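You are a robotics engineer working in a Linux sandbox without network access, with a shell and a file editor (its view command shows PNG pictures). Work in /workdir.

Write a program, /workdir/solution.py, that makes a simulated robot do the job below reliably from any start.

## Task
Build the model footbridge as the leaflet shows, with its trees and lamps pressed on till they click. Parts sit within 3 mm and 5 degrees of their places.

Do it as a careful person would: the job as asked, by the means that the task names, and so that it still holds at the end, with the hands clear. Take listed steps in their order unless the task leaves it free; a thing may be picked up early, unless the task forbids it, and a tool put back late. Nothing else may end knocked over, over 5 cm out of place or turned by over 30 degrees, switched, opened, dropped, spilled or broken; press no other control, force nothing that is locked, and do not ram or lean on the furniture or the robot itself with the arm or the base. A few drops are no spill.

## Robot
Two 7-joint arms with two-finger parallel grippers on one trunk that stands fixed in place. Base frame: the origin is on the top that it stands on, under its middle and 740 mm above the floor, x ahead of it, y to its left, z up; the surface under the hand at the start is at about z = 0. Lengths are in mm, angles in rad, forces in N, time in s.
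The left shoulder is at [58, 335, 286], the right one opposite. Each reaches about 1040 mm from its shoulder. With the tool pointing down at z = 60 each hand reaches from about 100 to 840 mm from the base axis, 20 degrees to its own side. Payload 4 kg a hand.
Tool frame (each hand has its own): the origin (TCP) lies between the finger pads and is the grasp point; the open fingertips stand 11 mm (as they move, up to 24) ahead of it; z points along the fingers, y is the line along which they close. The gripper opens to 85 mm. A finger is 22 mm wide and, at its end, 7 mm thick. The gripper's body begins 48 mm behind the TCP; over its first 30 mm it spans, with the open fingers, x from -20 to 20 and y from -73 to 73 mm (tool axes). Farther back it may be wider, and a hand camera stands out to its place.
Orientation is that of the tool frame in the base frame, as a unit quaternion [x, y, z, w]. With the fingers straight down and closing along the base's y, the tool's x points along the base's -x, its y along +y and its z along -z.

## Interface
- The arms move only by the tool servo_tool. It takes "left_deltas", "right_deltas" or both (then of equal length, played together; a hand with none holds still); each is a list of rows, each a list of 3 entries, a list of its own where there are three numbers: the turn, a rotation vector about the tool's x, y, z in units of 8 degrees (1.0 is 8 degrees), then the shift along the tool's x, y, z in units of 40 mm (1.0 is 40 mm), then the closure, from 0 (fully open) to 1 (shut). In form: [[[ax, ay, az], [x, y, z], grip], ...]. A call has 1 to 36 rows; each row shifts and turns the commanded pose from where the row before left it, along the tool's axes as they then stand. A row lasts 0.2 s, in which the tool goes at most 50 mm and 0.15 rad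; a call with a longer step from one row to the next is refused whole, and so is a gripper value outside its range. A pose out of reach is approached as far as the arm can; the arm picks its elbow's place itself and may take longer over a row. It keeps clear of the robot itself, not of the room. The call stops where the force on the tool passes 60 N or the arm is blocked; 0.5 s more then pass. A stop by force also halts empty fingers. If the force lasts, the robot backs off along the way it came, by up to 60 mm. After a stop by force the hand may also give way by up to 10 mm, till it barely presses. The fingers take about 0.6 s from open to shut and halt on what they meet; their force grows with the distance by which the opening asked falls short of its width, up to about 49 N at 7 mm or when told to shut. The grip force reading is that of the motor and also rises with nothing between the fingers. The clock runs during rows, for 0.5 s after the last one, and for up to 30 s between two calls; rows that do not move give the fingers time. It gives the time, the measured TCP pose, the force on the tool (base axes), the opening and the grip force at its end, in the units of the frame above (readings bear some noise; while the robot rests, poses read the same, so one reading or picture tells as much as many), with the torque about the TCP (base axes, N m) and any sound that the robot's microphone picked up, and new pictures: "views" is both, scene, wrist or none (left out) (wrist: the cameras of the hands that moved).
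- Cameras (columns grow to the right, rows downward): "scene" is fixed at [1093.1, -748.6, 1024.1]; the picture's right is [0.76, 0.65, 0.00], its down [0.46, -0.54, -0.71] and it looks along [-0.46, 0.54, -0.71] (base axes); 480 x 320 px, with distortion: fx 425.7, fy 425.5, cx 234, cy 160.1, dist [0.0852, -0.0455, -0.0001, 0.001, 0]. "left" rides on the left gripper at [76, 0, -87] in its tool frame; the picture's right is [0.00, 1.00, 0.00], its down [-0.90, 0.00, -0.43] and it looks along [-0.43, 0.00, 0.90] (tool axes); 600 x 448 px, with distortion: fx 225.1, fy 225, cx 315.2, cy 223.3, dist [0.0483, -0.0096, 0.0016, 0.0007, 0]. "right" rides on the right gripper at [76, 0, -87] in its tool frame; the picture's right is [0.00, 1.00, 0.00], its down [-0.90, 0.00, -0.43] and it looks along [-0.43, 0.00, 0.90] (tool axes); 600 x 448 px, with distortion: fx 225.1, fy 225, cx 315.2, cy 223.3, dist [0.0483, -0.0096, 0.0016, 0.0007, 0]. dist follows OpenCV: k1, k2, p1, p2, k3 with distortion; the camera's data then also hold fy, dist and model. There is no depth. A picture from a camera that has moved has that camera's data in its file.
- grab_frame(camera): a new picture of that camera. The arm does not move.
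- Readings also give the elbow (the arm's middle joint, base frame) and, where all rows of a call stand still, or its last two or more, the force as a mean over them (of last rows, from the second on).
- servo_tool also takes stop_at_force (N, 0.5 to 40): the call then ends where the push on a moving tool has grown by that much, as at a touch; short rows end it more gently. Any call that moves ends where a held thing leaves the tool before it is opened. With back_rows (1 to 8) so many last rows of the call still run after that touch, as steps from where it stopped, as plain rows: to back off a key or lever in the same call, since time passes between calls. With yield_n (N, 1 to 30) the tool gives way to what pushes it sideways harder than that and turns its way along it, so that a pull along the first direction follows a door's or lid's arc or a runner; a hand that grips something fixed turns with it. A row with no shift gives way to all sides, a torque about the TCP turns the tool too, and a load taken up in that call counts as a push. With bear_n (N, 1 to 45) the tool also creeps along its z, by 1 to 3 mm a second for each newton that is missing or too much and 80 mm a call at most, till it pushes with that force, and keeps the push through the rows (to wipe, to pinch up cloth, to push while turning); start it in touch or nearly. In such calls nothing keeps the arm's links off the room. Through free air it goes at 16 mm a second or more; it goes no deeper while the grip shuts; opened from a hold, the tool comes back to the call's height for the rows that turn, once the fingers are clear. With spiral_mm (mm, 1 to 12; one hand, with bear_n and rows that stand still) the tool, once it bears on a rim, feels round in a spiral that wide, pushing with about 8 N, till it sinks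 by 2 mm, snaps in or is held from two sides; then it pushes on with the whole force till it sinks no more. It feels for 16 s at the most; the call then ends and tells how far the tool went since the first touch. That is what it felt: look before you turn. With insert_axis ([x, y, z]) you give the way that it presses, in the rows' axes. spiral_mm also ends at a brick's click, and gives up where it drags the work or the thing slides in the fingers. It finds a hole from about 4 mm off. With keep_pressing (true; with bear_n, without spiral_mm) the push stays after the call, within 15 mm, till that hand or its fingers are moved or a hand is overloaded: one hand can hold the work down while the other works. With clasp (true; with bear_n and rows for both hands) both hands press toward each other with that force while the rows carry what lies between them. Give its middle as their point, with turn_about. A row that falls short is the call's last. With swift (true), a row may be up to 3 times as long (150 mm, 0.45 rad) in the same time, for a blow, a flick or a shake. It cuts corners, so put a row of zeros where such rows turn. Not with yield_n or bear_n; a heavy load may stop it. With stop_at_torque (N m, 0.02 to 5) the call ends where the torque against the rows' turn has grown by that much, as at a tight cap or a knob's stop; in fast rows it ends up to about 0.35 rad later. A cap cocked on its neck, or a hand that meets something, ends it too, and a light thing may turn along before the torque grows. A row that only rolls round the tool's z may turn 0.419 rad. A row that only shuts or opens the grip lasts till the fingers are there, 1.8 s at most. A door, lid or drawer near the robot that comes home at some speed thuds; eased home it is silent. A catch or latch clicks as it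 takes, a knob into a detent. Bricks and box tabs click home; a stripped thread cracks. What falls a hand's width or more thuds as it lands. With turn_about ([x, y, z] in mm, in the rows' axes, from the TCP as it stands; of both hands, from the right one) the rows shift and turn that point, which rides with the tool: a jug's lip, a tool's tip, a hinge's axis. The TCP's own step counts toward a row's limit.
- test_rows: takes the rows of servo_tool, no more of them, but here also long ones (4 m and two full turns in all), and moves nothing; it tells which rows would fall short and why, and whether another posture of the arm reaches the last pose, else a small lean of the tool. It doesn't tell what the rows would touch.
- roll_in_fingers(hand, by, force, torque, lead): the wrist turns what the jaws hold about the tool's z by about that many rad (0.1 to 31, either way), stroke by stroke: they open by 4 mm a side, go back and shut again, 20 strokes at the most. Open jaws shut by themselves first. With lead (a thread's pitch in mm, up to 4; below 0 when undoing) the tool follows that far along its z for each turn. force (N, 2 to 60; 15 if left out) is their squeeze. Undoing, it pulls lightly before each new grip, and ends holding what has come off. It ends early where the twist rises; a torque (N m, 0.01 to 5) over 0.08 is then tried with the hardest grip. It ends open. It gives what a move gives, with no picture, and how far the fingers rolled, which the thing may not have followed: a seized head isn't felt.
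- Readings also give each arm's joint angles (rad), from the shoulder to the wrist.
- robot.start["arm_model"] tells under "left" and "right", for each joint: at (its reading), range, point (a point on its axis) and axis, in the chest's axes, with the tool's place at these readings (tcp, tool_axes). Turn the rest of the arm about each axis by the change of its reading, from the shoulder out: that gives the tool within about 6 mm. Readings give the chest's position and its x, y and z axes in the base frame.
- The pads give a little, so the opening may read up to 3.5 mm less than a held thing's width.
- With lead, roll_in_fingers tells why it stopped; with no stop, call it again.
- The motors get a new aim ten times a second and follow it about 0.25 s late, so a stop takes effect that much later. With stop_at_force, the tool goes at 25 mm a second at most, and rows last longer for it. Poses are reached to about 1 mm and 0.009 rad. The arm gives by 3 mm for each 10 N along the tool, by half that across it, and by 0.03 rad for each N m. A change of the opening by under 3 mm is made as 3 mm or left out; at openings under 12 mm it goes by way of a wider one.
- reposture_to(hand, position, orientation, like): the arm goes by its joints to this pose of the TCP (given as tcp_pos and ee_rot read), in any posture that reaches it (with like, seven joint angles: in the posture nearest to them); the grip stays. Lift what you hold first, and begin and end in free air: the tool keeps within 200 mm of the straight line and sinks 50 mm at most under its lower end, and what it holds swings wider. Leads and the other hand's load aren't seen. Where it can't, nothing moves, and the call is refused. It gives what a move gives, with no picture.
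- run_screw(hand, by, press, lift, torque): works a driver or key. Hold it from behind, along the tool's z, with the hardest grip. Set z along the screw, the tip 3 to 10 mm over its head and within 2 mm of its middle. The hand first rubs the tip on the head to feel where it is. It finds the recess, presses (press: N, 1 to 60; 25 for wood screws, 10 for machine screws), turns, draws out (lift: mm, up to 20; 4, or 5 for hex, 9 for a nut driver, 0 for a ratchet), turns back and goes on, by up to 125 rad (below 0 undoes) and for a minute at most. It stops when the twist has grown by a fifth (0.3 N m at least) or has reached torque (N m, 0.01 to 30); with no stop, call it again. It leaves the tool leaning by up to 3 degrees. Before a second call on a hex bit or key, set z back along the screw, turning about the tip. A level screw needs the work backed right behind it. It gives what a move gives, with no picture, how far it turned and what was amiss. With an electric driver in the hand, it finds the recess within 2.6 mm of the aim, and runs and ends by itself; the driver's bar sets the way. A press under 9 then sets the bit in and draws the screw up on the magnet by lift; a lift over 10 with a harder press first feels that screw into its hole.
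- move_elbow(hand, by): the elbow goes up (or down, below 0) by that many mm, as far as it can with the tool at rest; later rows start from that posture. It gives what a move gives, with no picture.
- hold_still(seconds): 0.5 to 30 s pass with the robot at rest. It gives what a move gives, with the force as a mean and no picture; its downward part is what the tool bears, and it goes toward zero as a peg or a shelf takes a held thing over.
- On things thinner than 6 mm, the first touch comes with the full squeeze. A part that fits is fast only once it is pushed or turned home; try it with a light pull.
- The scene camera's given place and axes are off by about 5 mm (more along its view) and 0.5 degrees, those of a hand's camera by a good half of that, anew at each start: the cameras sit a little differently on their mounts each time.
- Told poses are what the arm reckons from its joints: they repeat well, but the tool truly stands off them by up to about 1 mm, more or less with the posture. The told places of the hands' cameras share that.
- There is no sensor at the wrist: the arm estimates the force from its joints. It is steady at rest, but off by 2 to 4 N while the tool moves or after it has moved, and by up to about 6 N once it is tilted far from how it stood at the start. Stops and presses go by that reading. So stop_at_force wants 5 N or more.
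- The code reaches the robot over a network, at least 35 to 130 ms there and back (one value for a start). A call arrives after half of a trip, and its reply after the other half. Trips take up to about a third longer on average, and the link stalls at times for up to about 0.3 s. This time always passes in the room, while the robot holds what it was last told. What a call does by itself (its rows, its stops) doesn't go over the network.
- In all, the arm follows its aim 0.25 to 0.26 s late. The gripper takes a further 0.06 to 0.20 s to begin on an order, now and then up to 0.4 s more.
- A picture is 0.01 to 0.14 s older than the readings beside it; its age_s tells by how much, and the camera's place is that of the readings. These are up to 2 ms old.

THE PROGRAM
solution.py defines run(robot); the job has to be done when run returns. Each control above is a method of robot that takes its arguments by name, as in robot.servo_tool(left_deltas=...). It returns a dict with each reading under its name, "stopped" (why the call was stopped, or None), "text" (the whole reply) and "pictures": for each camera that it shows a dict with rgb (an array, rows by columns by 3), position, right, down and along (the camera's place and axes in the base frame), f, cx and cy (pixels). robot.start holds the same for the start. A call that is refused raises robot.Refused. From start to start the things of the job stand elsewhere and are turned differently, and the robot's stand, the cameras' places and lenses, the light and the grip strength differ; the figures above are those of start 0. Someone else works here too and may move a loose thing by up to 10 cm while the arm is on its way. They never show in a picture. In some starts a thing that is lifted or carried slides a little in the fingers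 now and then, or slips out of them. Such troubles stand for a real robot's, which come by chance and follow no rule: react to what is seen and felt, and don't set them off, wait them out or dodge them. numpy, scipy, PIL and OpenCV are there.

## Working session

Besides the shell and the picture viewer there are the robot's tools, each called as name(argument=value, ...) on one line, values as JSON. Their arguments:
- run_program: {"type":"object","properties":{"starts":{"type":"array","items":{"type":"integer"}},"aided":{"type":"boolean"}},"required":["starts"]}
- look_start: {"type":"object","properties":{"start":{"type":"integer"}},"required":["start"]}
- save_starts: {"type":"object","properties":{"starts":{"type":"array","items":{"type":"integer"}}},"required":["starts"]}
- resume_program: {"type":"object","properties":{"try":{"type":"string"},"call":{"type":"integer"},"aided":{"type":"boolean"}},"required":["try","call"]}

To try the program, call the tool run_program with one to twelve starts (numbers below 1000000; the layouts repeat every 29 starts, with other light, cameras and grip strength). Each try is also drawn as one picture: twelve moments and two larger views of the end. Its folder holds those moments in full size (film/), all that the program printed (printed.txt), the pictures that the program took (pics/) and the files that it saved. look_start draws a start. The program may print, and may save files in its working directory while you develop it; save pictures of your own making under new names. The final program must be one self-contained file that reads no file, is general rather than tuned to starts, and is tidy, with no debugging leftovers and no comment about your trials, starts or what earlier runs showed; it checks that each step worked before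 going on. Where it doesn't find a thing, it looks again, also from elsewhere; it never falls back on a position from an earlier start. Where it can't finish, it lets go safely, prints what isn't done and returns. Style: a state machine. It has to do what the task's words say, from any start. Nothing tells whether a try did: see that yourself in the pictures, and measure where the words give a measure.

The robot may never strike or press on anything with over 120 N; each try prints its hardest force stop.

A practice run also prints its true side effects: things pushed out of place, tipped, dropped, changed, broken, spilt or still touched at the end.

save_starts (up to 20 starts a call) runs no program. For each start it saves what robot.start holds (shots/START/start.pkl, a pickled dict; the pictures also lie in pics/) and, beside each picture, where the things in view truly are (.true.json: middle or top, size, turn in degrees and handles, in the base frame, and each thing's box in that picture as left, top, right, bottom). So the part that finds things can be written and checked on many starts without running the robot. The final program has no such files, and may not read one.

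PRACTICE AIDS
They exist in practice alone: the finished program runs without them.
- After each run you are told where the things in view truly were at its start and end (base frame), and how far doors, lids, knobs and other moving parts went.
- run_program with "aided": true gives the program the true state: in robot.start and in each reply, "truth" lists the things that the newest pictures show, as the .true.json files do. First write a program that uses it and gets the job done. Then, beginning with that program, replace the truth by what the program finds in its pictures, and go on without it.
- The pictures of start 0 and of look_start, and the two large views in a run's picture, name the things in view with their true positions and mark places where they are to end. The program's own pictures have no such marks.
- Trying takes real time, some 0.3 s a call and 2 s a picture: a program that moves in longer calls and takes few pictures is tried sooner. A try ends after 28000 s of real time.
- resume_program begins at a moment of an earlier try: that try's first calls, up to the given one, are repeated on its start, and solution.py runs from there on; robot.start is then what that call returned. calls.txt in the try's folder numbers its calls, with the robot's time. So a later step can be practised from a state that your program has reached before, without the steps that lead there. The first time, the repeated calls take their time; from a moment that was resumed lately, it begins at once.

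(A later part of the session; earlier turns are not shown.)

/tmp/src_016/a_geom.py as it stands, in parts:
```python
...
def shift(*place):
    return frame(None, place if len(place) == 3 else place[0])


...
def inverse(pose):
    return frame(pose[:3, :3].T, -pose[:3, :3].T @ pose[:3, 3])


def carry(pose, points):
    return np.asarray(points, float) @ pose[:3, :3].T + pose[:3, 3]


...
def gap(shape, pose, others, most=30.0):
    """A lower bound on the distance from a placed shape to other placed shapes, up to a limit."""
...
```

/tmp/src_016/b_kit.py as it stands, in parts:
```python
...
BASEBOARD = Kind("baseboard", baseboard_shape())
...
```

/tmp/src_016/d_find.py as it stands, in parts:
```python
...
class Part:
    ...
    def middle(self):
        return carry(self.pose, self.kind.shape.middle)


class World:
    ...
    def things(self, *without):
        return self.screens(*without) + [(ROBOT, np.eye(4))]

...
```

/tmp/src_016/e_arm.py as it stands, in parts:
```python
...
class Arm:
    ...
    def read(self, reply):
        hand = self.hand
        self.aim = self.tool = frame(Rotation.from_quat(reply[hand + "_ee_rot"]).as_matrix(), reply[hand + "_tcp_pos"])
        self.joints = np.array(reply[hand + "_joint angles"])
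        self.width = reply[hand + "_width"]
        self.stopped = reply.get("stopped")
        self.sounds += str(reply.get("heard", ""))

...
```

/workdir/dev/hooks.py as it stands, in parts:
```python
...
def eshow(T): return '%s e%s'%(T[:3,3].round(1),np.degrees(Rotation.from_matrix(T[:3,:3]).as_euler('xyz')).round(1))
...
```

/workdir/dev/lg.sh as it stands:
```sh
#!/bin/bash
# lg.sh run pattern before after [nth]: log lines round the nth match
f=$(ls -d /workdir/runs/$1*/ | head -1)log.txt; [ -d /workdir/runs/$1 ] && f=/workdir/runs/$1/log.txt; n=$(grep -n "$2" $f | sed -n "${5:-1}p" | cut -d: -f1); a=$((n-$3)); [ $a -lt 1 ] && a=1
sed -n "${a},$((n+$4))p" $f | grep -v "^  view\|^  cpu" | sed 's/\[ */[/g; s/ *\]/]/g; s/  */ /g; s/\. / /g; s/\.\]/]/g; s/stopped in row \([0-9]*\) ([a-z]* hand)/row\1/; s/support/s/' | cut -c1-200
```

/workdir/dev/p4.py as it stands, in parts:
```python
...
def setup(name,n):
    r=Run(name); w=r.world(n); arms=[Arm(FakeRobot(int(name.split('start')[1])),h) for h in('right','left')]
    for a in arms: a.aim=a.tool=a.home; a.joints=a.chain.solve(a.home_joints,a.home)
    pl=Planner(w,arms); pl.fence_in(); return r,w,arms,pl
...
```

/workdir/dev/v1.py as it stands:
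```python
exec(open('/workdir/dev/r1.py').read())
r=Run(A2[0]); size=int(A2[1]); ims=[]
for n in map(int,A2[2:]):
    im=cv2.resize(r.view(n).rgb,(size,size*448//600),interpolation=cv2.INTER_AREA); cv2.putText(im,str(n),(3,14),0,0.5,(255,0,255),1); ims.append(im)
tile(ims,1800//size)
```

run_program(starts=[62,72,48,57,52,29,36,38,34,35])

```text
start 62: the program ran to its end; ended at 1180 s after 763 calls; force stops 0; side effects: none; picture: runs/016_start62/film.png
truly, at the start (base frame, mm): bridge baseboard middle [412.0, -20.0, 25.0], turned 90.0 degrees; bridge deck middle [598.0, -48.0, 20.0], turned -104.0 degrees; bridge pier middle [525.0, 195.0, 36.0], turned 90.0 degrees; bridge stair middle [484.0, 321.0, 38.0], turned 81.0 degrees; bridge truss middle [505.0, -380.0, 55.0], turned -180.0 degrees; bridge pier middle [562.0, 279.0, 36.0], turned 118.0 degrees; bridge stair middle [417.0, 375.0, 26.0], turned 10.0 degrees; bridge truss middle [505.0, -435.0, 55.0], turned -180.0 degrees; cross beam middle [470.0, -325.0, 17.0], turned -69.0 degrees; cross beam middle [618.0, -277.0, 17.0], turned -105.0 degrees; cross beam middle [673.0, -370.0, 17.0], turned 4.0 degrees; model street lamp middle [625.0, 105.0, 54.0], turned 90.0 degrees; model tree middle [371.0, 244.0, 27.0], turned -107.0 degrees; model street lamp middle [625.0, 160.0, 54.0], turned 90.0 degrees; model tree middle [544.0, 351.0, 18.0], turned 65.0 degrees; bridge leaflet middle [207.0, -49.0, 133.0], turned 91.0 degrees
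truly, at the end (base frame, mm): bridge baseboard middle [412.0, -20.0, 25.0], turned 90.0 degrees; bridge deck middle [410.0, -21.0, 71.0], turned -90.0 degrees; bridge pier middle [412.0, 84.0, 53.0], turned 90.0 degrees; bridge stair middle [412.0, 136.0, 54.0], turned -90.0 degrees; bridge truss middle [431.0, -22.0, 111.0], turned -90.0 degrees; bridge pier middle [411.0, -126.0, 51.0], turned 90.0 degrees; bridge stair middle [412.0, -177.0, 53.0], turned 90.0 degrees; bridge truss middle [387.0, -22.0, 110.0], turned -90.0 degrees; cross beam middle [409.0, -92.0, 148.0], turned -91.0 degrees; cross beam middle [409.0, 47.0, 149.0], turned -90.0 degrees; cross beam middle [409.0, -23.0, 148.0], turned 90.0 degrees; model street lamp middle [464.0, -190.0, 70.0], turned 90.0 degrees; model tree middle [358.0, 140.0, 73.0], turned 66.0 degrees; model street lamp middle [464.0, 150.0, 72.0], turned 90.0 degrees; model tree middle [358.0, -180.0, 71.0], turned 112.0 degrees; orange t-shirt middle [180.0, -544.0, 39.0], its own corners (two of the hem, then the upper outer ends) [[185.0, -463.0, 6.0], [203.0, -539.0, 5.0], [82.0, -560.0, 5.0], [253.0, -483.0, 7.0]], the middle of its top edge [128.0, -636.0, 6.0], 17% lying open
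Setback: the pier isn't where it was
Setback: the cross beam isn't home
Setback: the cross beam stood on a rim
Setback: the cross beam isn't home
Setback: the cross beam isn't home
Setback: the cross beam isn't home
Setback: the cross beam isn't home
Setback: the cross beam isn't home
Setback: the cross beam isn't home
Setback: the cross beam isn't home
Setback: the cross beam isn't home
Setback: the cross beam isn't home
Setback: the cross beam isn't home
Setback: the cross beam isn't home
Setback: the cross beam isn't home
Setback: the cross beam isn't home
Setback: the cross beam isn't home
Not in place: cross beam
views 176 calls 466 cpu 154

start 72: the simulator could not run this start; take another

start 48: the program ran to its end; ended at 908 s after 473 calls; force stops 0; side effects: none; picture: runs/016_start48/film.png
truly, at the start (base frame, mm): bridge baseboard middle [405.0, -70.0, 25.0], turned 90.0 degrees; bridge deck middle [560.0, -70.0, 20.0], turned 90.0 degrees; bridge pier middle [521.0, 186.0, 36.0], turned 153.0 degrees; bridge stair middle [620.0, 217.0, 38.0], turned 173.0 degrees; bridge truss middle [455.0, -380.0, 55.0], turned -180.0 degrees; bridge pier middle [523.0, 298.0, 36.0], turned 151.0 degrees; bridge stair middle [519.0, 377.0, 26.0], turned -179.0 degrees; bridge truss middle [455.0, -435.0, 55.0], turned -180.0 degrees; cross beam middle [555.0, -238.0, 17.0], turned 90.0 degrees; cross beam middle [361.0, -340.0, 17.0], turned 52.0 degrees; cross beam middle [572.0, -342.0, 17.0], turned 105.0 degrees; model street lamp middle [575.0, 105.0, 54.0], turned 90.0 degrees; model tree middle [628.0, 163.0, 27.0], turned -123.0 degrees; model street lamp middle [575.0, 160.0, 54.0], turned 90.0 degrees; model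 tree middle [291.0, 250.0, 18.0], turned -104.0 degrees; bridge project board middle [475.0, -70.0, 11.0], turned 90.0 degrees
truly, at the end (base frame, mm): bridge baseboard middle [405.0, -70.0, 25.0], turned 90.0 degrees; bridge deck middle [405.0, -70.0, 72.0], turned 90.0 degrees; bridge pier middle [405.0, -175.0, 52.0], turned 90.0 degrees; bridge stair middle [404.0, -226.0, 54.0], turned 90.0 degrees; bridge truss middle [428.0, -69.0, 111.0], turned -90.0 degrees; bridge pier middle [405.0, 35.0, 52.0], turned 90.0 degrees; bridge stair middle [405.0, 87.0, 54.0], turned -90.0 degrees; bridge truss middle [383.0, -70.0, 111.0], turned -90.0 degrees; cross beam middle [405.0, 1.0, 149.0], turned 91.0 degrees; cross beam middle [406.0, -70.0, 149.0], turned 91.0 degrees; cross beam middle [406.0, -139.0, 149.0], turned 91.0 degrees; model street lamp middle [458.0, -240.0, 70.0], turned 30.0 degrees; model tree middle [352.0, 90.0, 73.0], turned 20.0 degrees; model street lamp middle [458.0, 100.0, 70.0], turned 90.0 degrees; model tree middle [352.0, -230.0, 73.0], turned -63.0 degrees; orange t-shirt middle [130.0, -544.0, 39.0], its own corners (two of the hem, then the upper outer ends) [[135.0, -463.0, 6.0], [153.0, -539.0, 5.0], [32.0, -560.0, 5.0], [203.0, -483.0, 7.0]], the middle of its top edge [78.0, -636.0, 6.0], 17% lying open
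Setback: the deck isn't where it was
The footbridge is built.
views 108 calls 281 cpu 209

start 57: the program ran to its end; ended at 775 s after 423 calls; force stops 0; side effects: none; picture: runs/016_start57/film.png
truly, at the start (base frame, mm): bridge baseboard middle [450.0, -68.0, 25.0], turned 89.0 degrees; bridge deck middle [605.0, -69.0, 20.0], turned 89.0 degrees; bridge pier middle [576.0, 237.0, 36.0], turned -138.0 degrees; bridge stair middle [613.0, 381.0, 26.0], turned -31.0 degrees; bridge truss middle [497.0, -378.0, 55.0], turned 179.0 degrees; bridge pier middle [493.0, 277.0, 36.0], turned 158.0 degrees; bridge stair middle [390.0, 296.0, 38.0], turned -25.0 degrees; bridge truss middle [497.0, -433.0, 55.0], turned 179.0 degrees; cross beam middle [416.0, -321.0, 17.0], turned 91.0 degrees; cross beam middle [598.0, -283.0, 17.0], turned 89.0 degrees; cross beam middle [626.0, -330.0, 17.0], turned -105.0 degrees; model street lamp middle [622.0, 105.0, 54.0], turned 89.0 degrees; model tree middle [538.0, 362.0, 15.0], turned 97.0 degrees; model street lamp middle [623.0, 160.0, 54.0], turned 89.0 degrees; model tree middle [673.0, 270.0, 27.0], turned -77.0 degrees; bridge project board middle [520.0, -69.0, 11.0], turned 89.0 degrees
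truly, at the end (base frame, mm): bridge baseboard middle [450.0, -68.0, 25.0], turned 89.0 degrees; bridge deck middle [451.0, -68.0, 72.0], turned 90.0 degrees; bridge pier middle [450.0, -173.0, 52.0], turned 89.0 degrees; bridge stair middle [449.0, -225.0, 54.0], turned 90.0 degrees; bridge truss middle [473.0, -67.0, 111.0], turned -90.0 degrees; bridge pier middle [452.0, 37.0, 52.0], turned 89.0 degrees; bridge stair middle [452.0, 89.0, 54.0], turned -91.0 degrees; bridge truss middle [429.0, -67.0, 111.0], turned -90.0 degrees; cross beam middle [451.0, -137.0, 149.0], turned 90.0 degrees; cross beam middle [452.0, 3.0, 149.0], turned 90.0 degrees; cross beam middle [451.0, -67.0, 149.0], turned -90.0 degrees; model street lamp middle [505.0, 102.0, 70.0], turned 89.0 degrees; model tree middle [399.0, 93.0, 73.0], turned 25.0 degrees; model street lamp middle [502.0, -238.0, 70.0], turned 164.0 degrees; model tree middle [396.0, -227.0, 73.0], turned 92.0 degrees; orange t-shirt middle [180.0, -544.0, 39.0], its own corners (two of the hem, then the upper outer ends) [[185.0, -463.0, 6.0], [203.0, -539.0, 5.0], [82.0, -560.0, 5.0], [253.0, -483.0, 7.0]], the middle of its top edge [128.0, -636.0, 6.0], 17% lying open
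Setback: the tree slid in the fingers
The footbridge is built.
views 98 calls 253 cpu 135

start 52: the program ran to its end; ended at 880 s after 484 calls; force stops 0; side effects: none; picture: runs/016_start52/film.png
truly, at the start (base frame, mm): bridge baseboard middle [455.0, -70.0, 25.0], turned 90.0 degrees; bridge deck middle [610.0, -70.0, 20.0], turned 90.0 degrees; bridge pier middle [557.0, 185.0, 36.0], turned -157.0 degrees; bridge stair middle [442.0, 252.0, 38.0], turned -43.0 degrees; bridge truss middle [505.0, -380.0, 55.0], turned -180.0 degrees; bridge pier middle [546.0, 284.0, 36.0], turned 143.0 degrees; bridge stair middle [446.0, 389.0, 17.0], turned -28.0 degrees; bridge truss middle [505.0, -435.0, 55.0], turned -180.0 degrees; cross beam middle [512.0, -308.0, 17.0], turned 92.0 degrees; cross beam middle [432.0, -326.0, 17.0], turned -121.0 degrees; cross beam middle [666.0, -288.0, 17.0], turned 46.0 degrees; model street lamp middle [625.0, 105.0, 54.0], turned 90.0 degrees; model tree middle [324.0, 272.0, 15.0], turned -148.0 degrees; model street lamp middle [625.0, 160.0, 54.0], turned 90.0 degrees; model tree middle [655.0, 300.0, 27.0], turned 91.0 degrees; bridge project board middle [525.0, -70.0, 11.0], turned 90.0 degrees
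truly, at the end (base frame, mm): bridge baseboard middle [455.0, -70.0, 25.0], turned 90.0 degrees; bridge deck middle [455.0, -69.0, 72.0], turned 90.0 degrees; bridge pier middle [454.0, -175.0, 52.0], turned 90.0 degrees; bridge stair middle [455.0, 87.0, 54.0], turned -90.0 degrees; bridge truss middle [477.0, -69.0, 111.0], turned -90.0 degrees; bridge pier middle [454.0, 35.0, 52.0], turned 90.0 degrees; bridge stair middle [455.0, -227.0, 54.0], turned 90.0 degrees; bridge truss middle [433.0, -69.0, 111.0], turned -90.0 degrees; cross beam middle [455.0, -69.0, 149.0], turned 91.0 degrees; cross beam middle [455.0, -139.0, 149.0], turned -90.0 degrees; cross beam middle [456.0, 1.0, 149.0], turned 90.0 degrees; model street lamp middle [507.0, -240.0, 70.0], turned 97.0 degrees; model tree middle [402.0, 90.0, 73.0], turned -30.0 degrees; model street lamp middle [508.0, 100.0, 70.0], turned 87.0 degrees; model tree middle [401.0, -230.0, 73.0], turned 81.0 degrees; orange t-shirt middle [180.0, -544.0, 39.0], its own corners (two of the hem, then the upper outer ends) [[185.0, -463.0, 6.0], [203.0, -539.0, 5.0], [82.0, -560.0, 5.0], [253.0, -483.0, 7.0]], the middle of its top edge [127.0, -636.0, 6.0], 17% lying open
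Setback: the stair isn't where it was
The footbridge is built.
views 112 calls 288 cpu 211

start 29: the program ran to its end; ended at 858 s after 483 calls; force stops 0; side effects: none; picture: runs/016_start29/film.png
truly, at the start (base frame, mm): bridge baseboard middle [455.0, -70.0, 25.0], turned 90.0 degrees; bridge deck middle [610.0, -70.0, 20.0], turned 90.0 degrees; bridge pier middle [506.0, 213.0, 36.0], turned -174.0 degrees; bridge stair middle [311.0, 221.0, 17.0], turned 60.0 degrees; bridge truss middle [505.0, -380.0, 55.0], turned -180.0 degrees; bridge pier middle [519.0, 297.0, 36.0], turned 95.0 degrees; bridge stair middle [399.0, 366.0, 31.0], turned 45.0 degrees; bridge truss middle [505.0, -435.0, 55.0], turned -180.0 degrees; cross beam middle [673.0, -346.0, 17.0], turned -24.0 degrees; cross beam middle [405.0, -334.0, 17.0], turned 140.0 degrees; cross beam middle [531.0, -298.0, 17.0], turned 94.0 degrees; model street lamp middle [625.0, 105.0, 54.0], turned 90.0 degrees; model tree middle [459.0, 194.0, 27.0], turned 166.0 degrees; model street lamp middle [625.0, 160.0, 54.0], turned 90.0 degrees; model tree middle [550.0, 354.0, 17.0], turned 95.0 degrees; bridge leaflet middle [242.0, -61.0, 133.0], turned 89.0 degrees
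truly, at the end (base frame, mm): bridge baseboard middle [454.0, -70.0, 25.0], turned 90.0 degrees; bridge deck middle [454.0, -70.0, 72.0], turned 90.0 degrees; bridge pier middle [454.0, -175.0, 52.0], turned 90.0 degrees; bridge stair middle [454.0, -227.0, 54.0], turned 90.0 degrees; bridge truss middle [476.0, -69.0, 111.0], turned -90.0 degrees; bridge pier middle [454.0, 35.0, 52.0], turned 90.0 degrees; bridge stair middle [455.0, 87.0, 54.0], turned -90.0 degrees; bridge truss middle [432.0, -70.0, 111.0], turned -90.0 degrees; cross beam middle [454.0, 0.0, 149.0], turned 91.0 degrees; cross beam middle [454.0, -69.0, 149.0], turned 91.0 degrees; cross beam middle [454.0, -140.0, 149.0], turned 91.0 degrees; model street lamp middle [507.0, -240.0, 70.0], turned 90.0 degrees; model tree middle [402.0, 90.0, 73.0], turned 39.0 degrees; model street lamp middle [508.0, 100.0, 70.0], turned 90.0 degrees; model tree middle [401.0, -230.0, 73.0], turned 82.0 degrees; orange t-shirt middle [180.0, -544.0, 39.0], its own corners (two of the hem, then the upper outer ends) [[185.0, -463.0, 6.0], [203.0, -539.0, 5.0], [82.0, -560.0, 5.0], [253.0, -483.0, 7.0]], the middle of its top edge [127.0, -636.0, 6.0], 17% lying open
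Setback: the pier stood on a rim
Setback: the stair slid in the fingers
Setback: the stair slid in the fingers
Setback: the stair slid in the fingers
Setback: the stair slid in the fingers
The footbridge is built.
views 111 calls 290 cpu 162

start 36: the program ran to its end; ended at 806 s after 438 calls; force stops 0; side effects: none; picture: runs/016_start36/film.png
truly, at the start (base frame, mm): bridge baseboard middle [455.0, -70.0, 25.0], turned 90.0 degrees; bridge deck middle [610.0, -70.0, 20.0], turned 90.0 degrees; bridge pier middle [566.0, 213.0, 36.0], turned 156.0 degrees; bridge stair middle [379.0, 171.0, 38.0], turned 5.0 degrees; bridge truss middle [505.0, -380.0, 55.0], turned -180.0 degrees; bridge pier middle [525.0, 275.0, 36.0], turned 90.0 degrees; bridge stair middle [401.0, 378.0, 26.0], turned -87.0 degrees; bridge truss middle [505.0, -435.0, 55.0], turned -180.0 degrees; cross beam middle [668.0, -268.0, 17.0], turned -85.0 degrees; cross beam middle [679.0, -126.0, 17.0], turned -146.0 degrees; cross beam middle [502.0, -308.0, 17.0], turned -45.0 degrees; model street lamp middle [625.0, 105.0, 54.0], turned 90.0 degrees; model tree middle [462.0, 280.0, 27.0], turned 124.0 degrees; model street lamp middle [625.0, 160.0, 54.0], turned 90.0 degrees; model tree middle [674.0, 208.0, 27.0], turned -106.0 degrees; bridge leaflet middle [198.0, -7.0, 133.0], turned 90.0 degrees
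truly, at the end (base frame, mm): bridge baseboard middle [454.0, -70.0, 25.0], turned 90.0 degrees; bridge deck middle [455.0, -70.0, 72.0], turned 90.0 degrees; bridge pier middle [455.0, -175.0, 52.0], turned 90.0 degrees; bridge stair middle [454.0, -227.0, 54.0], turned 90.0 degrees; bridge truss middle [477.0, -70.0, 111.0], turned -90.0 degrees; bridge pier middle [455.0, 35.0, 52.0], turned 90.0 degrees; bridge stair middle [454.0, 87.0, 54.0], turned -90.0 degrees; bridge truss middle [433.0, -70.0, 111.0], turned -90.0 degrees; cross beam middle [455.0, -140.0, 149.0], turned -90.0 degrees; cross beam middle [456.0, -71.0, 149.0], turned -90.0 degrees; cross beam middle [455.0, 0.0, 149.0], turned 90.0 degrees; model street lamp middle [507.0, -240.0, 70.0], turned 89.0 degrees; model tree middle [401.0, 90.0, 73.0], turned -81.0 degrees; model street lamp middle [507.0, 100.0, 70.0], turned 90.0 degrees; model tree middle [401.0, -230.0, 73.0], turned 24.0 degrees; orange t-shirt middle [180.0, -544.0, 39.0], its own corners (two of the hem, then the upper outer ends) [[185.0, -463.0, 6.0], [203.0, -539.0, 5.0], [82.0, -560.0, 5.0], [253.0, -483.0, 7.0]], the middle of its top edge [127.0, -636.0, 6.0], 17% lying open
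Setback: the truss stood on a rim
Setback: the tree isn't where it was
The footbridge is built.
views 100 calls 261 cpu 154

start 38: the program ran to its end; ended at 850 s after 472 calls; force stops 0; side effects: none; picture: runs/016_start38/film.png
truly, at the start (base frame, mm): bridge baseboard middle [461.0, -107.0, 25.0], turned -85.0 degrees; bridge deck middle [610.0, -70.0, 20.0], turned 90.0 degrees; bridge pier middle [525.0, 195.0, 36.0], turned 90.0 degrees; bridge stair middle [686.0, 257.0, 38.0], turned -114.0 degrees; bridge truss middle [505.0, -380.0, 55.0], turned 180.0 degrees; bridge pier middle [521.0, 264.0, 36.0], turned 178.0 degrees; bridge stair middle [350.0, 268.0, 34.0], turned 160.0 degrees; bridge truss middle [505.0, -435.0, 55.0], turned 180.0 degrees; cross beam middle [660.0, -240.0, 17.0], turned -80.0 degrees; cross beam middle [464.0, -346.0, 17.0], turned -89.0 degrees; cross beam middle [672.0, -349.0, 17.0], turned 17.0 degrees; model street lamp middle [625.0, 105.0, 54.0], turned 90.0 degrees; model tree middle [651.0, 369.0, 15.0], turned -149.0 degrees; model street lamp middle [625.0, 160.0, 54.0], turned 90.0 degrees; model tree middle [467.0, 314.0, 27.0], turned 7.0 degrees; bridge project board middle [525.0, -70.0, 11.0], turned 90.0 degrees
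truly, at the end (base frame, mm): bridge baseboard middle [460.0, -107.0, 25.0], turned -85.0 degrees; bridge deck middle [461.0, -107.0, 72.0], turned 96.0 degrees; bridge pier middle [471.0, -211.0, 52.0], turned 95.0 degrees; bridge stair middle [445.0, 49.0, 54.0], turned -84.0 degrees; bridge truss middle [439.0, -109.0, 111.0], turned -84.0 degrees; bridge pier middle [451.0, -3.0, 52.0], turned 95.0 degrees; bridge stair middle [475.0, -264.0, 54.0], turned 95.0 degrees; bridge truss middle [483.0, -104.0, 111.0], turned -84.0 degrees; cross beam middle [461.0, -106.0, 149.0], turned -84.0 degrees; cross beam middle [467.0, -176.0, 149.0], turned -84.0 degrees; cross beam middle [455.0, -37.0, 149.0], turned 96.0 degrees; model street lamp middle [423.0, -281.0, 70.0], turned 90.0 degrees; model tree middle [498.0, 57.0, 73.0], turned 162.0 degrees; model street lamp middle [391.0, 57.0, 70.0], turned 90.0 degrees; model tree middle [528.0, -261.0, 73.0], turned 104.0 degrees; orange t-shirt middle [180.0, -544.0, 39.0], its own corners (two of the hem, then the upper outer ends) [[185.0, -463.0, 6.0], [203.0, -539.0, 5.0], [82.0, -560.0, 5.0], [253.0, -483.0, 7.0]], the middle of its top edge [127.0, -636.0, 6.0], 17% lying open
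Setback: the pier isn't where it was
The footbridge is built.
views 108 calls 283 cpu 155

start 34: the program ran to its end; ended at 801 s after 454 calls; force stops 0; side effects: none; picture: runs/016_start34/film.png
truly, at the start (base frame, mm): bridge baseboard middle [446.0, -67.0, 25.0], turned 89.0 degrees; bridge deck middle [601.0, -69.0, 20.0], turned 89.0 degrees; bridge pier middle [519.0, 197.0, 36.0], turned 89.0 degrees; bridge stair middle [330.0, 295.0, 32.0], turned -143.0 degrees; bridge truss middle [492.0, -378.0, 55.0], turned 179.0 degrees; bridge pier middle [550.0, 259.0, 36.0], turned 137.0 degrees; bridge stair middle [458.0, 362.0, 32.0], turned -126.0 degrees; bridge truss middle [492.0, -433.0, 55.0], turned 179.0 degrees; cross beam middle [669.0, -188.0, 17.0], turned -28.0 degrees; cross beam middle [618.0, -244.0, 17.0], turned -81.0 degrees; cross beam middle [504.0, -315.0, 17.0], turned 147.0 degrees; model street lamp middle [618.0, 106.0, 54.0], turned 89.0 degrees; model tree middle [579.0, 370.0, 15.0], turned 44.0 degrees; model street lamp middle [619.0, 161.0, 54.0], turned 89.0 degrees; model tree middle [641.0, 322.0, 27.0], turned 113.0 degrees; bridge leaflet middle [201.0, -31.0, 133.0], turned 84.0 degrees
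truly, at the end (base frame, mm): bridge baseboard middle [445.0, -68.0, 25.0], turned 89.0 degrees; bridge deck middle [446.0, -67.0, 72.0], turned 89.0 degrees; bridge pier middle [444.0, -172.0, 52.0], turned 90.0 degrees; bridge stair middle [444.0, -224.0, 54.0], turned 89.0 degrees; bridge truss middle [468.0, -67.0, 111.0], turned -91.0 degrees; bridge pier middle [447.0, 38.0, 52.0], turned 90.0 degrees; bridge stair middle [447.0, 90.0, 54.0], turned -91.0 degrees; bridge truss middle [424.0, -66.0, 111.0], turned -91.0 degrees; cross beam middle [446.0, 4.0, 149.0], turned 89.0 degrees; cross beam middle [446.0, -67.0, 149.0], turned -91.0 degrees; cross beam middle [445.0, -136.0, 149.0], turned 89.0 degrees; model street lamp middle [496.0, -238.0, 70.0], turned 42.0 degrees; model tree middle [394.0, 93.0, 73.0], turned -122.0 degrees; model street lamp middle [500.0, 102.0, 70.0], turned 94.0 degrees; model tree middle [390.0, -227.0, 73.0], turned 80.0 degrees; orange t-shirt middle [180.0, -544.0, 39.0], its own corners (two of the hem, then the upper outer ends) [[185.0, -463.0, 6.0], [203.0, -539.0, 5.0], [82.0, -560.0, 5.0], [253.0, -483.0, 7.0]], the middle of its top edge [128.0, -636.0, 6.0], 17% lying open
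Setback: the stair slid in the fingers
Setback: the stair stood on a rim
Setback: the truss slid in the fingers
Setback: the cross beam slid in the fingers
Setback: the lamp slid in the fingers
Setback: the lamp slid in the fingers
The footbridge is built.
views 104 calls 271 cpu 138

start 35: the program ran to its end; ended at 2780 s after 1678 calls; force stops 0; side effects: none; picture: runs/016_start35/film.png
truly, at the start (base frame, mm): bridge baseboard middle [455.0, -70.0, 25.0], turned 90.0 degrees; bridge deck middle [610.0, -70.0, 20.0], turned 90.0 degrees; bridge pier middle [494.0, 195.0, 36.0], turned 15.0 degrees; bridge stair middle [387.0, 185.0, 38.0], turned -87.0 degrees; bridge truss middle [505.0, -380.0, 55.0], turned -180.0 degrees; bridge pier middle [525.0, 275.0, 36.0], turned 90.0 degrees; bridge stair middle [398.0, 300.0, 38.0], turned 66.0 degrees; bridge truss middle [505.0, -435.0, 55.0], turned -180.0 degrees; cross beam middle [666.0, -62.0, 17.0], turned -3.0 degrees; cross beam middle [452.0, -308.0, 17.0], turned 45.0 degrees; cross beam middle [638.0, -283.0, 17.0], turned 47.0 degrees; model street lamp middle [625.0, 105.0, 54.0], turned 90.0 degrees; model tree middle [613.0, 323.0, 27.0], turned 105.0 degrees; model street lamp middle [625.0, 160.0, 54.0], turned 90.0 degrees; model tree middle [671.0, 344.0, 21.0], turned 134.0 degrees; bridge project board middle [525.0, -70.0, 11.0], turned 90.0 degrees
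truly, at the end (base frame, mm): bridge baseboard middle [455.0, -70.0, 25.0], turned 90.0 degrees; bridge deck middle [565.0, -16.0, 20.0], turned 92.0 degrees; bridge pier middle [455.0, -175.0, 52.0], turned -90.0 degrees; bridge stair middle [387.0, 185.0, 38.0], turned -87.0 degrees; bridge truss middle [505.0, -380.0, 55.0], turned -180.0 degrees; bridge pier middle [455.0, 36.0, 52.0], turned 90.0 degrees; bridge stair middle [398.0, 300.0, 38.0], turned 66.0 degrees; bridge truss middle [505.0, -435.0, 55.0], turned -180.0 degrees; cross beam middle [666.0, -62.0, 17.0], turned -3.0 degrees; cross beam middle [452.0, -308.0, 17.0], turned 45.0 degrees; cross beam middle [638.0, -283.0, 17.0], turned 47.0 degrees; model street lamp middle [563.0, 165.0, 54.0], turned 90.0 degrees; model tree middle [613.0, 322.0, 27.0], turned 111.0 degrees; model street lamp middle [625.0, 160.0, 54.0], turned 90.0 degrees; model tree middle [668.0, 346.0, 17.0], turned 150.0 degrees; orange t-shirt middle [180.0, -544.0, 39.0], its own corners (two of the hem, then the upper outer ends) [[185.0, -463.0, 6.0], [203.0, -539.0, 5.0], [82.0, -560.0, 5.0], [253.0, -483.0, 7.0]], the middle of its top edge [128.0, -636.0, 6.0], 17% lying open
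Setback: the deck isn't where it was
Setback: the lamp slid in the fingers
Setback: no deck is to be had
Setback: the lamp slid in the fingers
Setback: no deck is to be had
Setback: the lamp slid in the fingers
Setback: no deck is to be had
Setback: the lamp slid in the fingers
Setback: no deck is to be had
Setback: things have moved
Setback: no deck is to be had
Setback: the lamp slid in the fingers
Setback: no deck is to be had
Setback: the lamp slid in the fingers
Not in place: deck, stair, stair, truss, truss, cross beam, cross beam, cross beam, tree, tree, lamp, lamp
views 384 calls 1056 cpu 774
```

```bash
cd /workdir && dev/lg.sh 016_start62 "^STEADY" 3 25; echo ------; grep -n "SETBACK\|plan " runs/016_start62/log.txt | cut -c1-170 | head -40
```

```text
 part lamp [625.3 160.1 54] [0 -0 -99.7] 0.74 c0.34
 part lamp [625.5 105.4 54] [-0 -0 -1.5] 0.79 c0.27
STEADY
CHOOSE
 plan pier [525 195 36] left place 0 cost 8 width 30 open 48/38 lean 0/0 cam 0/-0 tcp in part [0 0 36.74]
APPROACH
 t106.2 l tcp[525.1 195.6 102.1] w60.4 g0 F[-1 1 -1] 
 settle: change 0.3 0.0 s 0.77 313
 settle: change 2.0 0.0 s 0.77 313
 settle: change 2.0 0.0 s 0.77 313
GRASP
 t107.9 l tcp[525.1 195.6 102.1] w48.5 g0 F[-1 1 -1] 
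 t111.2 l tcp[524.9 196.5 48.5] w48.5 g0 F[-0 -1 -2] 
 t112.2 l tcp[525.4 195.5 48.4] w33.3 g0 F[-1 1 -2] 
 t113.7 l tcp[525.4 195.5 48.5] w30.0 g43 F[-1 0 -2] 
 hold: from planned [-1.16 0.16 -0.22] r[0.1 0.35 -0.12] s 0.71
 t115.4 l tcp[524.9 195.7 70] w30.0 g42 F[-1 1 -4] 
CARRY
 t117.8 l tcp[414.4 84.5 87.6] w30.0 g43 F[-1 0 -1] 
ALIGN
 slide: best 0.74 held 0.74 [-0.1 0.02 0.11] r[0.1 0.09 0.03] 
 hold: from planned [-1.23 0.19 -0.17] r[0.32 0.49 -0.05] s 0.73
 baseboard [411.8 -19.9 28.1] e[-0.3 0.1 89.9] s 0.70 1281
 t119.5 l tcp[413.1 85.4 77.1] w30.0 g42 F[-1 1 -2] off [0.06 -0.23 12.63] 0.18 
------
61:  plan pier [525. 195.  36.] left place 0 cost 8 width 30 open 48/38 lean 0/0 cam 0/-0 tcp in part [ 0.    0.   36.74]
99:  plan pier [562. 279.  36.] left place 1 cost 20 width 30 open 40/38 lean 0/0 cam -151/180 tcp in part [ 0.    0.   36.74]
108:  SETBACK the pier isn't where it was
133:  plan pier [486. 250.  36.] left place 1 cost 11 width 30 open 48/38 lean 0/0 cam 27/-0 tcp in part [ 0.    0.   36.74]
171:  plan deck [598. -48.  20.] right place 2 cost 18 width 58 open 76/66 lean 0/0 cam 76/90 tcp in part [ 0.    0.   22.07]
214:  plan stair [417. 375.  26.] left place 4 cost 26 width 34 open 52/42 lean 0/0 cam -170/-90 tcp in part [ 6.    0.   30.38]
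250:  plan stair [484. 321.  38.] left place 3 cost 50 width 34 open 52/42 lean 0/0 cam -99/90 tcp in part [14.    0.   41.38]
285:  plan truss [ 505. -435.   55.] right place 5 cost 7 width 6 open 24/14 lean 0/0 cam -0/90 tcp in part [ 0.    0.   79.44]
325:  plan truss [ 505. -380.   55.] right place 6 cost 8 width 6 open 24/14 lean 0/1 cam 0/90 tcp in part [ 0.    0.   79.44]
364:  plan cross beam [ 470. -325.   17.] right place 9 cost 34 width 58 open 76/66 lean 0/0 cam 111/90 tcp in part [ 0.    0.   21.57]
399:  SETBACK the cross beam isn't home
401:  plan cross beam [409. -91. 148.] right place 9 cost 9 width 58 open 76/66 lean 1/0 cam -91/-90 tcp in part [ 0.    0.   13.57]
429:  SETBACK the cross beam stood on a rim
449:  plan cross beam [ 618. -277.   17.] right place 8 cost 37 width 58 open 76/66 lean 0/0 cam 75/90 tcp in part [ 0.    0.   21.57]
485:  plan cross beam [ 673. -370.   16.] right place 7 cost 39 width 58 open 76/66 lean 0/0 cam -176/-90 tcp in part [ 0.    0.   21.57]
522:  plan tree [372. 244.  27.] left place [413.1 237.   12. ] e[ 0.   0.  59.9] cost 72 width 30 open 48/38 lean 45/45 cam 163/60 tcp in part [12.55 -0.   67.55]
556:  plan tree [413. 237.  57.] left place 10 cost 6 width 30 open 48/38 lean 1/0 cam -90/-90 tcp in part [ 0.    0.   67.74]
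592:  plan tree [544. 351.  18.] left place [548.  42.  12.] e[  0.   0. 120.] cost 114 width 30 open 48/38 lean 55/45 cam -116/120 tcp in part [12.55 -0.   67.55]
624:  plan tree [549.  41.  57.] left place 11 cost 10 width 30 open 48/38 lean 1/0 cam -90/-90 tcp in part [ 0.    0.   67.74]
661:  plan lamp [625. 160.  54.] left place 12 cost 10 width 16 open 34/24 lean 0/0 cam 120/120 tcp in part [ 0.    0.   89.45]
697:  plan lamp [625. 105.  54.] left place 13 cost 12 width 16 open 34/24 lean 0/0 cam -90/-90 tcp in part [ 0.    0.   89.45]
845:  plan cross beam [407. -92. 148.] right place 9 cost 7 width 58 open 76/66 lean 1/1 cam -90/-90 tcp in part [ 0.    0.   13.57]
880:  SETBACK the cross beam isn't home
882:  plan cross beam [408. -91. 148.] right place 9 cost 8 width 58 open 76/66 lean 1/0 cam -91/-90 tcp in part [ 0.    0.   13.57]
917:  SETBACK the cross beam isn't home
919:  plan cross beam [408. -92. 148.] right place 9 cost 7 width 58 open 76/66 lean 2/0 cam -91/-90 tcp in part [ 0.    0.   13.57]
954:  SETBACK the cross beam isn't home
956:  plan cross beam [408. -92. 148.] right place 9 cost 8 width 58 open 76/66 lean 1/0 cam -90/-90 tcp in part [ 0.    0.   13.57]
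991:  SETBACK the cross beam isn't home
993:  plan cross beam [408. -92. 148.] right place 9 cost 8 width 58 open 76/66 lean 1/0 cam -90/-90 tcp in part [ 0.    0.   13.57]
1028:  SETBACK the cross beam isn't home
1030:  plan cross beam [408. -91. 148.] right place 9 cost 8 width 58 open 76/66 lean 1/0 cam -90/-90 tcp in part [ 0.    0.   13.57]
1065:  SETBACK the cross beam isn't home
1067:  plan cross beam [408. -92. 148.] right place 9 cost 8 width 58 open 76/66 lean 1/0 cam -90/-90 tcp in part [ 0.    0.   13.57]
1102:  SETBACK the cross beam isn't home
1104:  plan cross beam [407. -92. 148.] right place 9 cost 8 width 58 open 76/66 lean 1/0 cam -90/-90 tcp in part [ 0.    0.   13.57]
1139:  SETBACK the cross beam isn't home
1141:  plan cross beam [408. -91. 148.] right place 9 cost 9 width 58 open 76/66 lean 1/0 cam -90/-90 tcp in part [ 0.    0.   13.57]
1176:  SETBACK the cross beam isn't home
1178:  plan cross beam [408. -92. 148.] right place 9 cost 7 width 58 open 76/66 lean 1/0 cam -90/-90 tcp in part [ 0.    0.   13.57]
```

```bash
cd /workdir && grep -n "SETBACK\|plan \|FORGET\|part deck" runs/016_start35/log.txt | cut -c1-190 | head -40
```

```text
46:  part deck [610.6 -69.8  19.5] [ 0.  0. 90.] 0.76 c0.88
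63:  plan pier [525. 275.  36.] left place 0 cost 8 width 30 open 48/38 lean 0/0 cam -180/180 tcp in part [ 0.    0.   36.74]
101:  plan pier [494. 195.  36.] left place 1 cost 12 width 30 open 48/38 lean 0/0 cam 105/-0 tcp in part [ 0.    0.   36.74]
139:  plan deck [611. -70.  20.] right place 2 cost 37 width 58 open 68/66 lean 0/0 cam -90/-90 tcp in part [ 0.    0.   22.07]
148:  FORGET deck [611. -70.  20.]
149:  SETBACK the deck isn't where it was
171:  part deck [565.3 -15.3  19.8] [  1.4  -0.2 -88.3] 0.73 c0.93
287:  SETBACK the lamp slid in the fingers
304:  FORGET deck [565. -15.  20.]
305:  SETBACK no deck is to be had
328:  part deck [565.4 -15.7  19.5] [  0.    0.  -88.4] 0.73 c0.93
1624:  SETBACK the lamp slid in the fingers
1641:  FORGET deck [565. -16.  20.]
1642:  SETBACK no deck is to be had
1665:  part deck [565.2 -15.7  19.5] [-0.  -0.  91.7] 0.75 c0.93
1844:  SETBACK the lamp slid in the fingers
1861:  FORGET deck [565. -16.  20.]
1862:  SETBACK no deck is to be had
1885:  part deck [565.5 -15.7  19.5] [ -0.    0.  -88.4] 0.73 c0.94
2126:  SETBACK the lamp slid in the fingers
2143:  FORGET deck [566. -16.  20.]
2144:  SETBACK no deck is to be had
2167:  part deck [565.4 -15.7  19.5] [ -0.   -0.  -88.3] 0.74 c0.94
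2209:  FORGET tree [671. 343.  21.]
2210:  SETBACK things have moved
2231:  part deck [565.4 -15.7  19.5] [ -0.   -0.  -88.3] 0.74 c0.94
2234:  FORGET deck [565. -16.  20.]
2235:  SETBACK no deck is to be had
2258:  part deck [565.4 -15.8  19.5] [ -0.   -0.  -88.4] 0.73 c0.94
2592:  SETBACK the lamp slid in the fingers
2609:  FORGET deck [565. -16.  20.]
2610:  SETBACK no deck is to be had
2633:  part deck [565.4 -15.8  19.8] [-0.4 -0.1 91.7] 0.73 c0.93
2844:  SETBACK the lamp slid in the fingers
```

```bash
cd /workdir && grep -n "^  view" runs/016_start35/log.txt | sed -n 20,32p | tr '\n' ' '; python3 dev/v1.py 016_start35 600 27 28 29 30 31 32; python3 dev/p4.py 016_start35:31 2>&1 | cut -c1-900
```

```text
44:  view 19 left 67:  view 20 left 76:  view 21 left 82:  view 22 left 94:  view 23 left 97:  view 24 left 105:  view 25 left 114:  view 26 left 120:  view 27 left 132:  view 28 left 135:  view 29 left 144:  view 30 right 153:  view 31 right None 3s
```

View /workdir/pics/a.png

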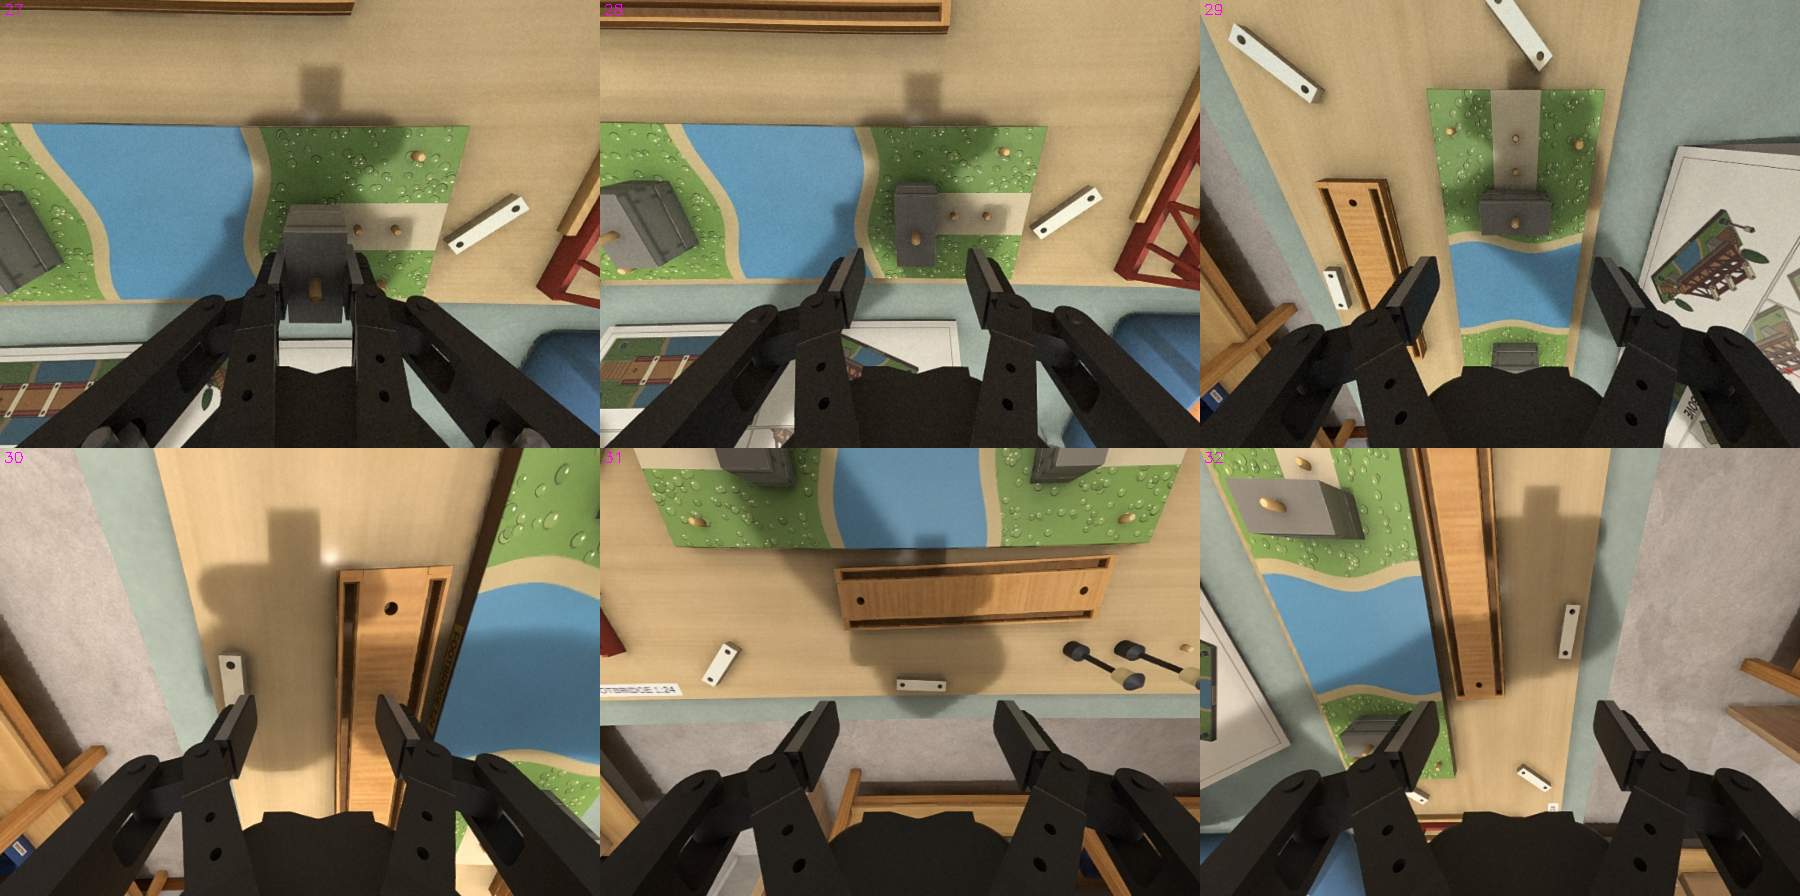

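```bash
cd /workdir && cat > /tmp/t.py <<'E'
exec(open('/workdir/dev/p4.py').read())
r,w,arms,pl=setup('016_start62',20)
print(eshow(w.baseboard),eshow(w.board))
corners = carry(inverse(w.board) @ w.baseboard, BASEBOARD.shape.corners)
beyond = np.clip(corners, (-400, -160, -50), (400, 160, 50)) - corners
way = w.board[:3, :3] @ np.clip(beyond.max(0) + beyond.min(0), -32, 32); print(way)
for s in (1,.8,.6,0):
    print(s,[(i,round(g,1)) for i,t in enumerate(w.things()) for g in [gap(BASEBOARD.shape,shift(s*way)@w.baseboard,[t],10)] if g<10])
print([(p.kind.name,p.middle.round()) for p in w.parts])
E
python3 /tmp/t.py; grep -n "^  t\|^[A-Z]" runs/016_start35/log.txt | sed -n 1,5p; sed -n 1,3p runs/016_start35/calls.txt; grep -n "" runs/016_start35/calls.txt | sed -n '120,150p' | cut -c1-120; dev/lg.sh 016_start35 "part deck" 22 3 2
```

```text
[412.15 -20.18  28.  ] e[-0.01  0.   89.9 ] [525.   -70.    12.04] e[-0.01  0.   89.98]
[23.13 -0.01  0.  ]
1 [(3, np.float64(0.4))]
0.8 [(3, np.float64(0.4))]
0.6 [(3, np.float64(0.4))]
0 []
[('deck', array([598., -48.,  20.])), ('truss', array([ 505., -435.,   55.])), ('truss', array([ 505., -380.,   55.])), ('pier', array([525., 195.,  36.])), ('pier', array([562., 279.,  36.])), ('stair', array([484., 321.,  38.])), ('stair', array([417., 375.,  26.])), ('tree', array([372., 244.,  27.])), ('tree', array([544., 351.,  18.])), ('cross beam', array([ 470., -325.,   17.])), ('cross beam', array([ 618., -277.,   17.])), ('cross beam', array([ 673., -370.,   16.])), ('lamp', array([625., 160.,  54.])), ('lamp', array([625., 105.,  54.]))]
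1:LOCATE
4:  t7.8 l tcp[403.6 515.2 329.9] w85.1 g0 F[-1. -1.  1.]  
5:  t14.1 r tcp[ 404.9 -515.7  330.1] w85.1 g0 F[1. 0. 0.]  
6:SURVEY
7:  t20.1 r tcp[ 461.7 -108.9  149.8] w85.1 g0 F[-0.  2. -1.]  
1 0.1 s grab_frame
2 0.1 s grab_frame
3 0.2 s grab_frame
120:120 212.1 s servo_tool
121:121 212.1 s grab_frame
122:122 222.1 s test_rows
123:123 226.1 s servo_tool
124:124 226.2 s test_rows
125:125 230.6 s servo_tool
126:126 230.6 s grab_frame
127:127 232.1 s servo_tool
128:128 234.6 s servo_tool
129:129 235.8 s servo_tool
130:130 237.3 s servo_tool
131:131 237.4 s grab_frame
132:132 239.0 s servo_tool
133:133 239.1 s test_rows
134:134 241.2 s servo_tool
135:135 241.2 s grab_frame
136:136 243.0 s servo_tool
137:137 244.8 s servo_tool
138:138 246.1 s servo_tool
139:139 247.9 s servo_tool
140:140 249.4 s servo_tool
141:141 249.5 s grab_frame
142:142 257.4 s test_rows
143:143 259.2 s servo_tool
144:144 259.2 s grab_frame
145:145 260.7 s servo_tool
146:146 263.3 s servo_tool
147:147 264.4 s servo_tool
148:148 265.8 s servo_tool
149:149 265.8 s grab_frame
150:150 267.4 s servo_tool
 SETBACK the deck isn't where it was
SEARCH
 t199.2 r tcp[609.8 -69.1 162.6] w85.1 g0 F[0 -1 2] 
 t200.3 r tcp[609.9 -69.1 162.8] w85.1 g0 F[0 -1 2] 
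 t204.2 r tcp[610.2 -69.6 162.5] w85.1 g0 F[1 0 1] 
 t208.1 r tcp[609.8 -69.5 162.3] w85.1 g0 F[1 1 -0] 
 t212.1 r tcp[609.6 -69.4 162.5] w85.1 g0 F[0 -0 0] 
 part truss [505.1 -379.7 54.7] [0 0 0] 0.63 c0.80
 part truss [505.1 -434.8 54.7] [0 0 -0] 0.66 c0.89
 part stair [387 184.7 37.5] [0 -0 -87.3] 0.63 c0.94
 part stair [398 299.9 37.5] [0 -0 65.9] 0.73 c0.89
 part tree [613 322.9 27.1] [180 -90 15.1] 0.75 c0.77
 part tree [671.1 343.3 20.9] [180 -71.2 60.5] 0.73 c0.73
 part cross beam [452 -308 16.5] [0 0 44.5] 0.78 c0.78
 part cross beam [638.3 -282.5 16.5] [-0 0 -132.7] 0.83 c0.85
 part cross beam [666.8 -62.1 16.5] [0 -0 -3.2] 0.80 c0.89
 part lamp [625.2 159.5 54] [-0 0 90] 0.81 c0.20
 part lamp [625.2 104.5 54] [-0 -0 90] 0.79 c0.29
 part deck [565.3 -15.3 19.8] [1.4 -0.2 -88.3] 0.73 c0.93
CHOOSE
APPROACH
```

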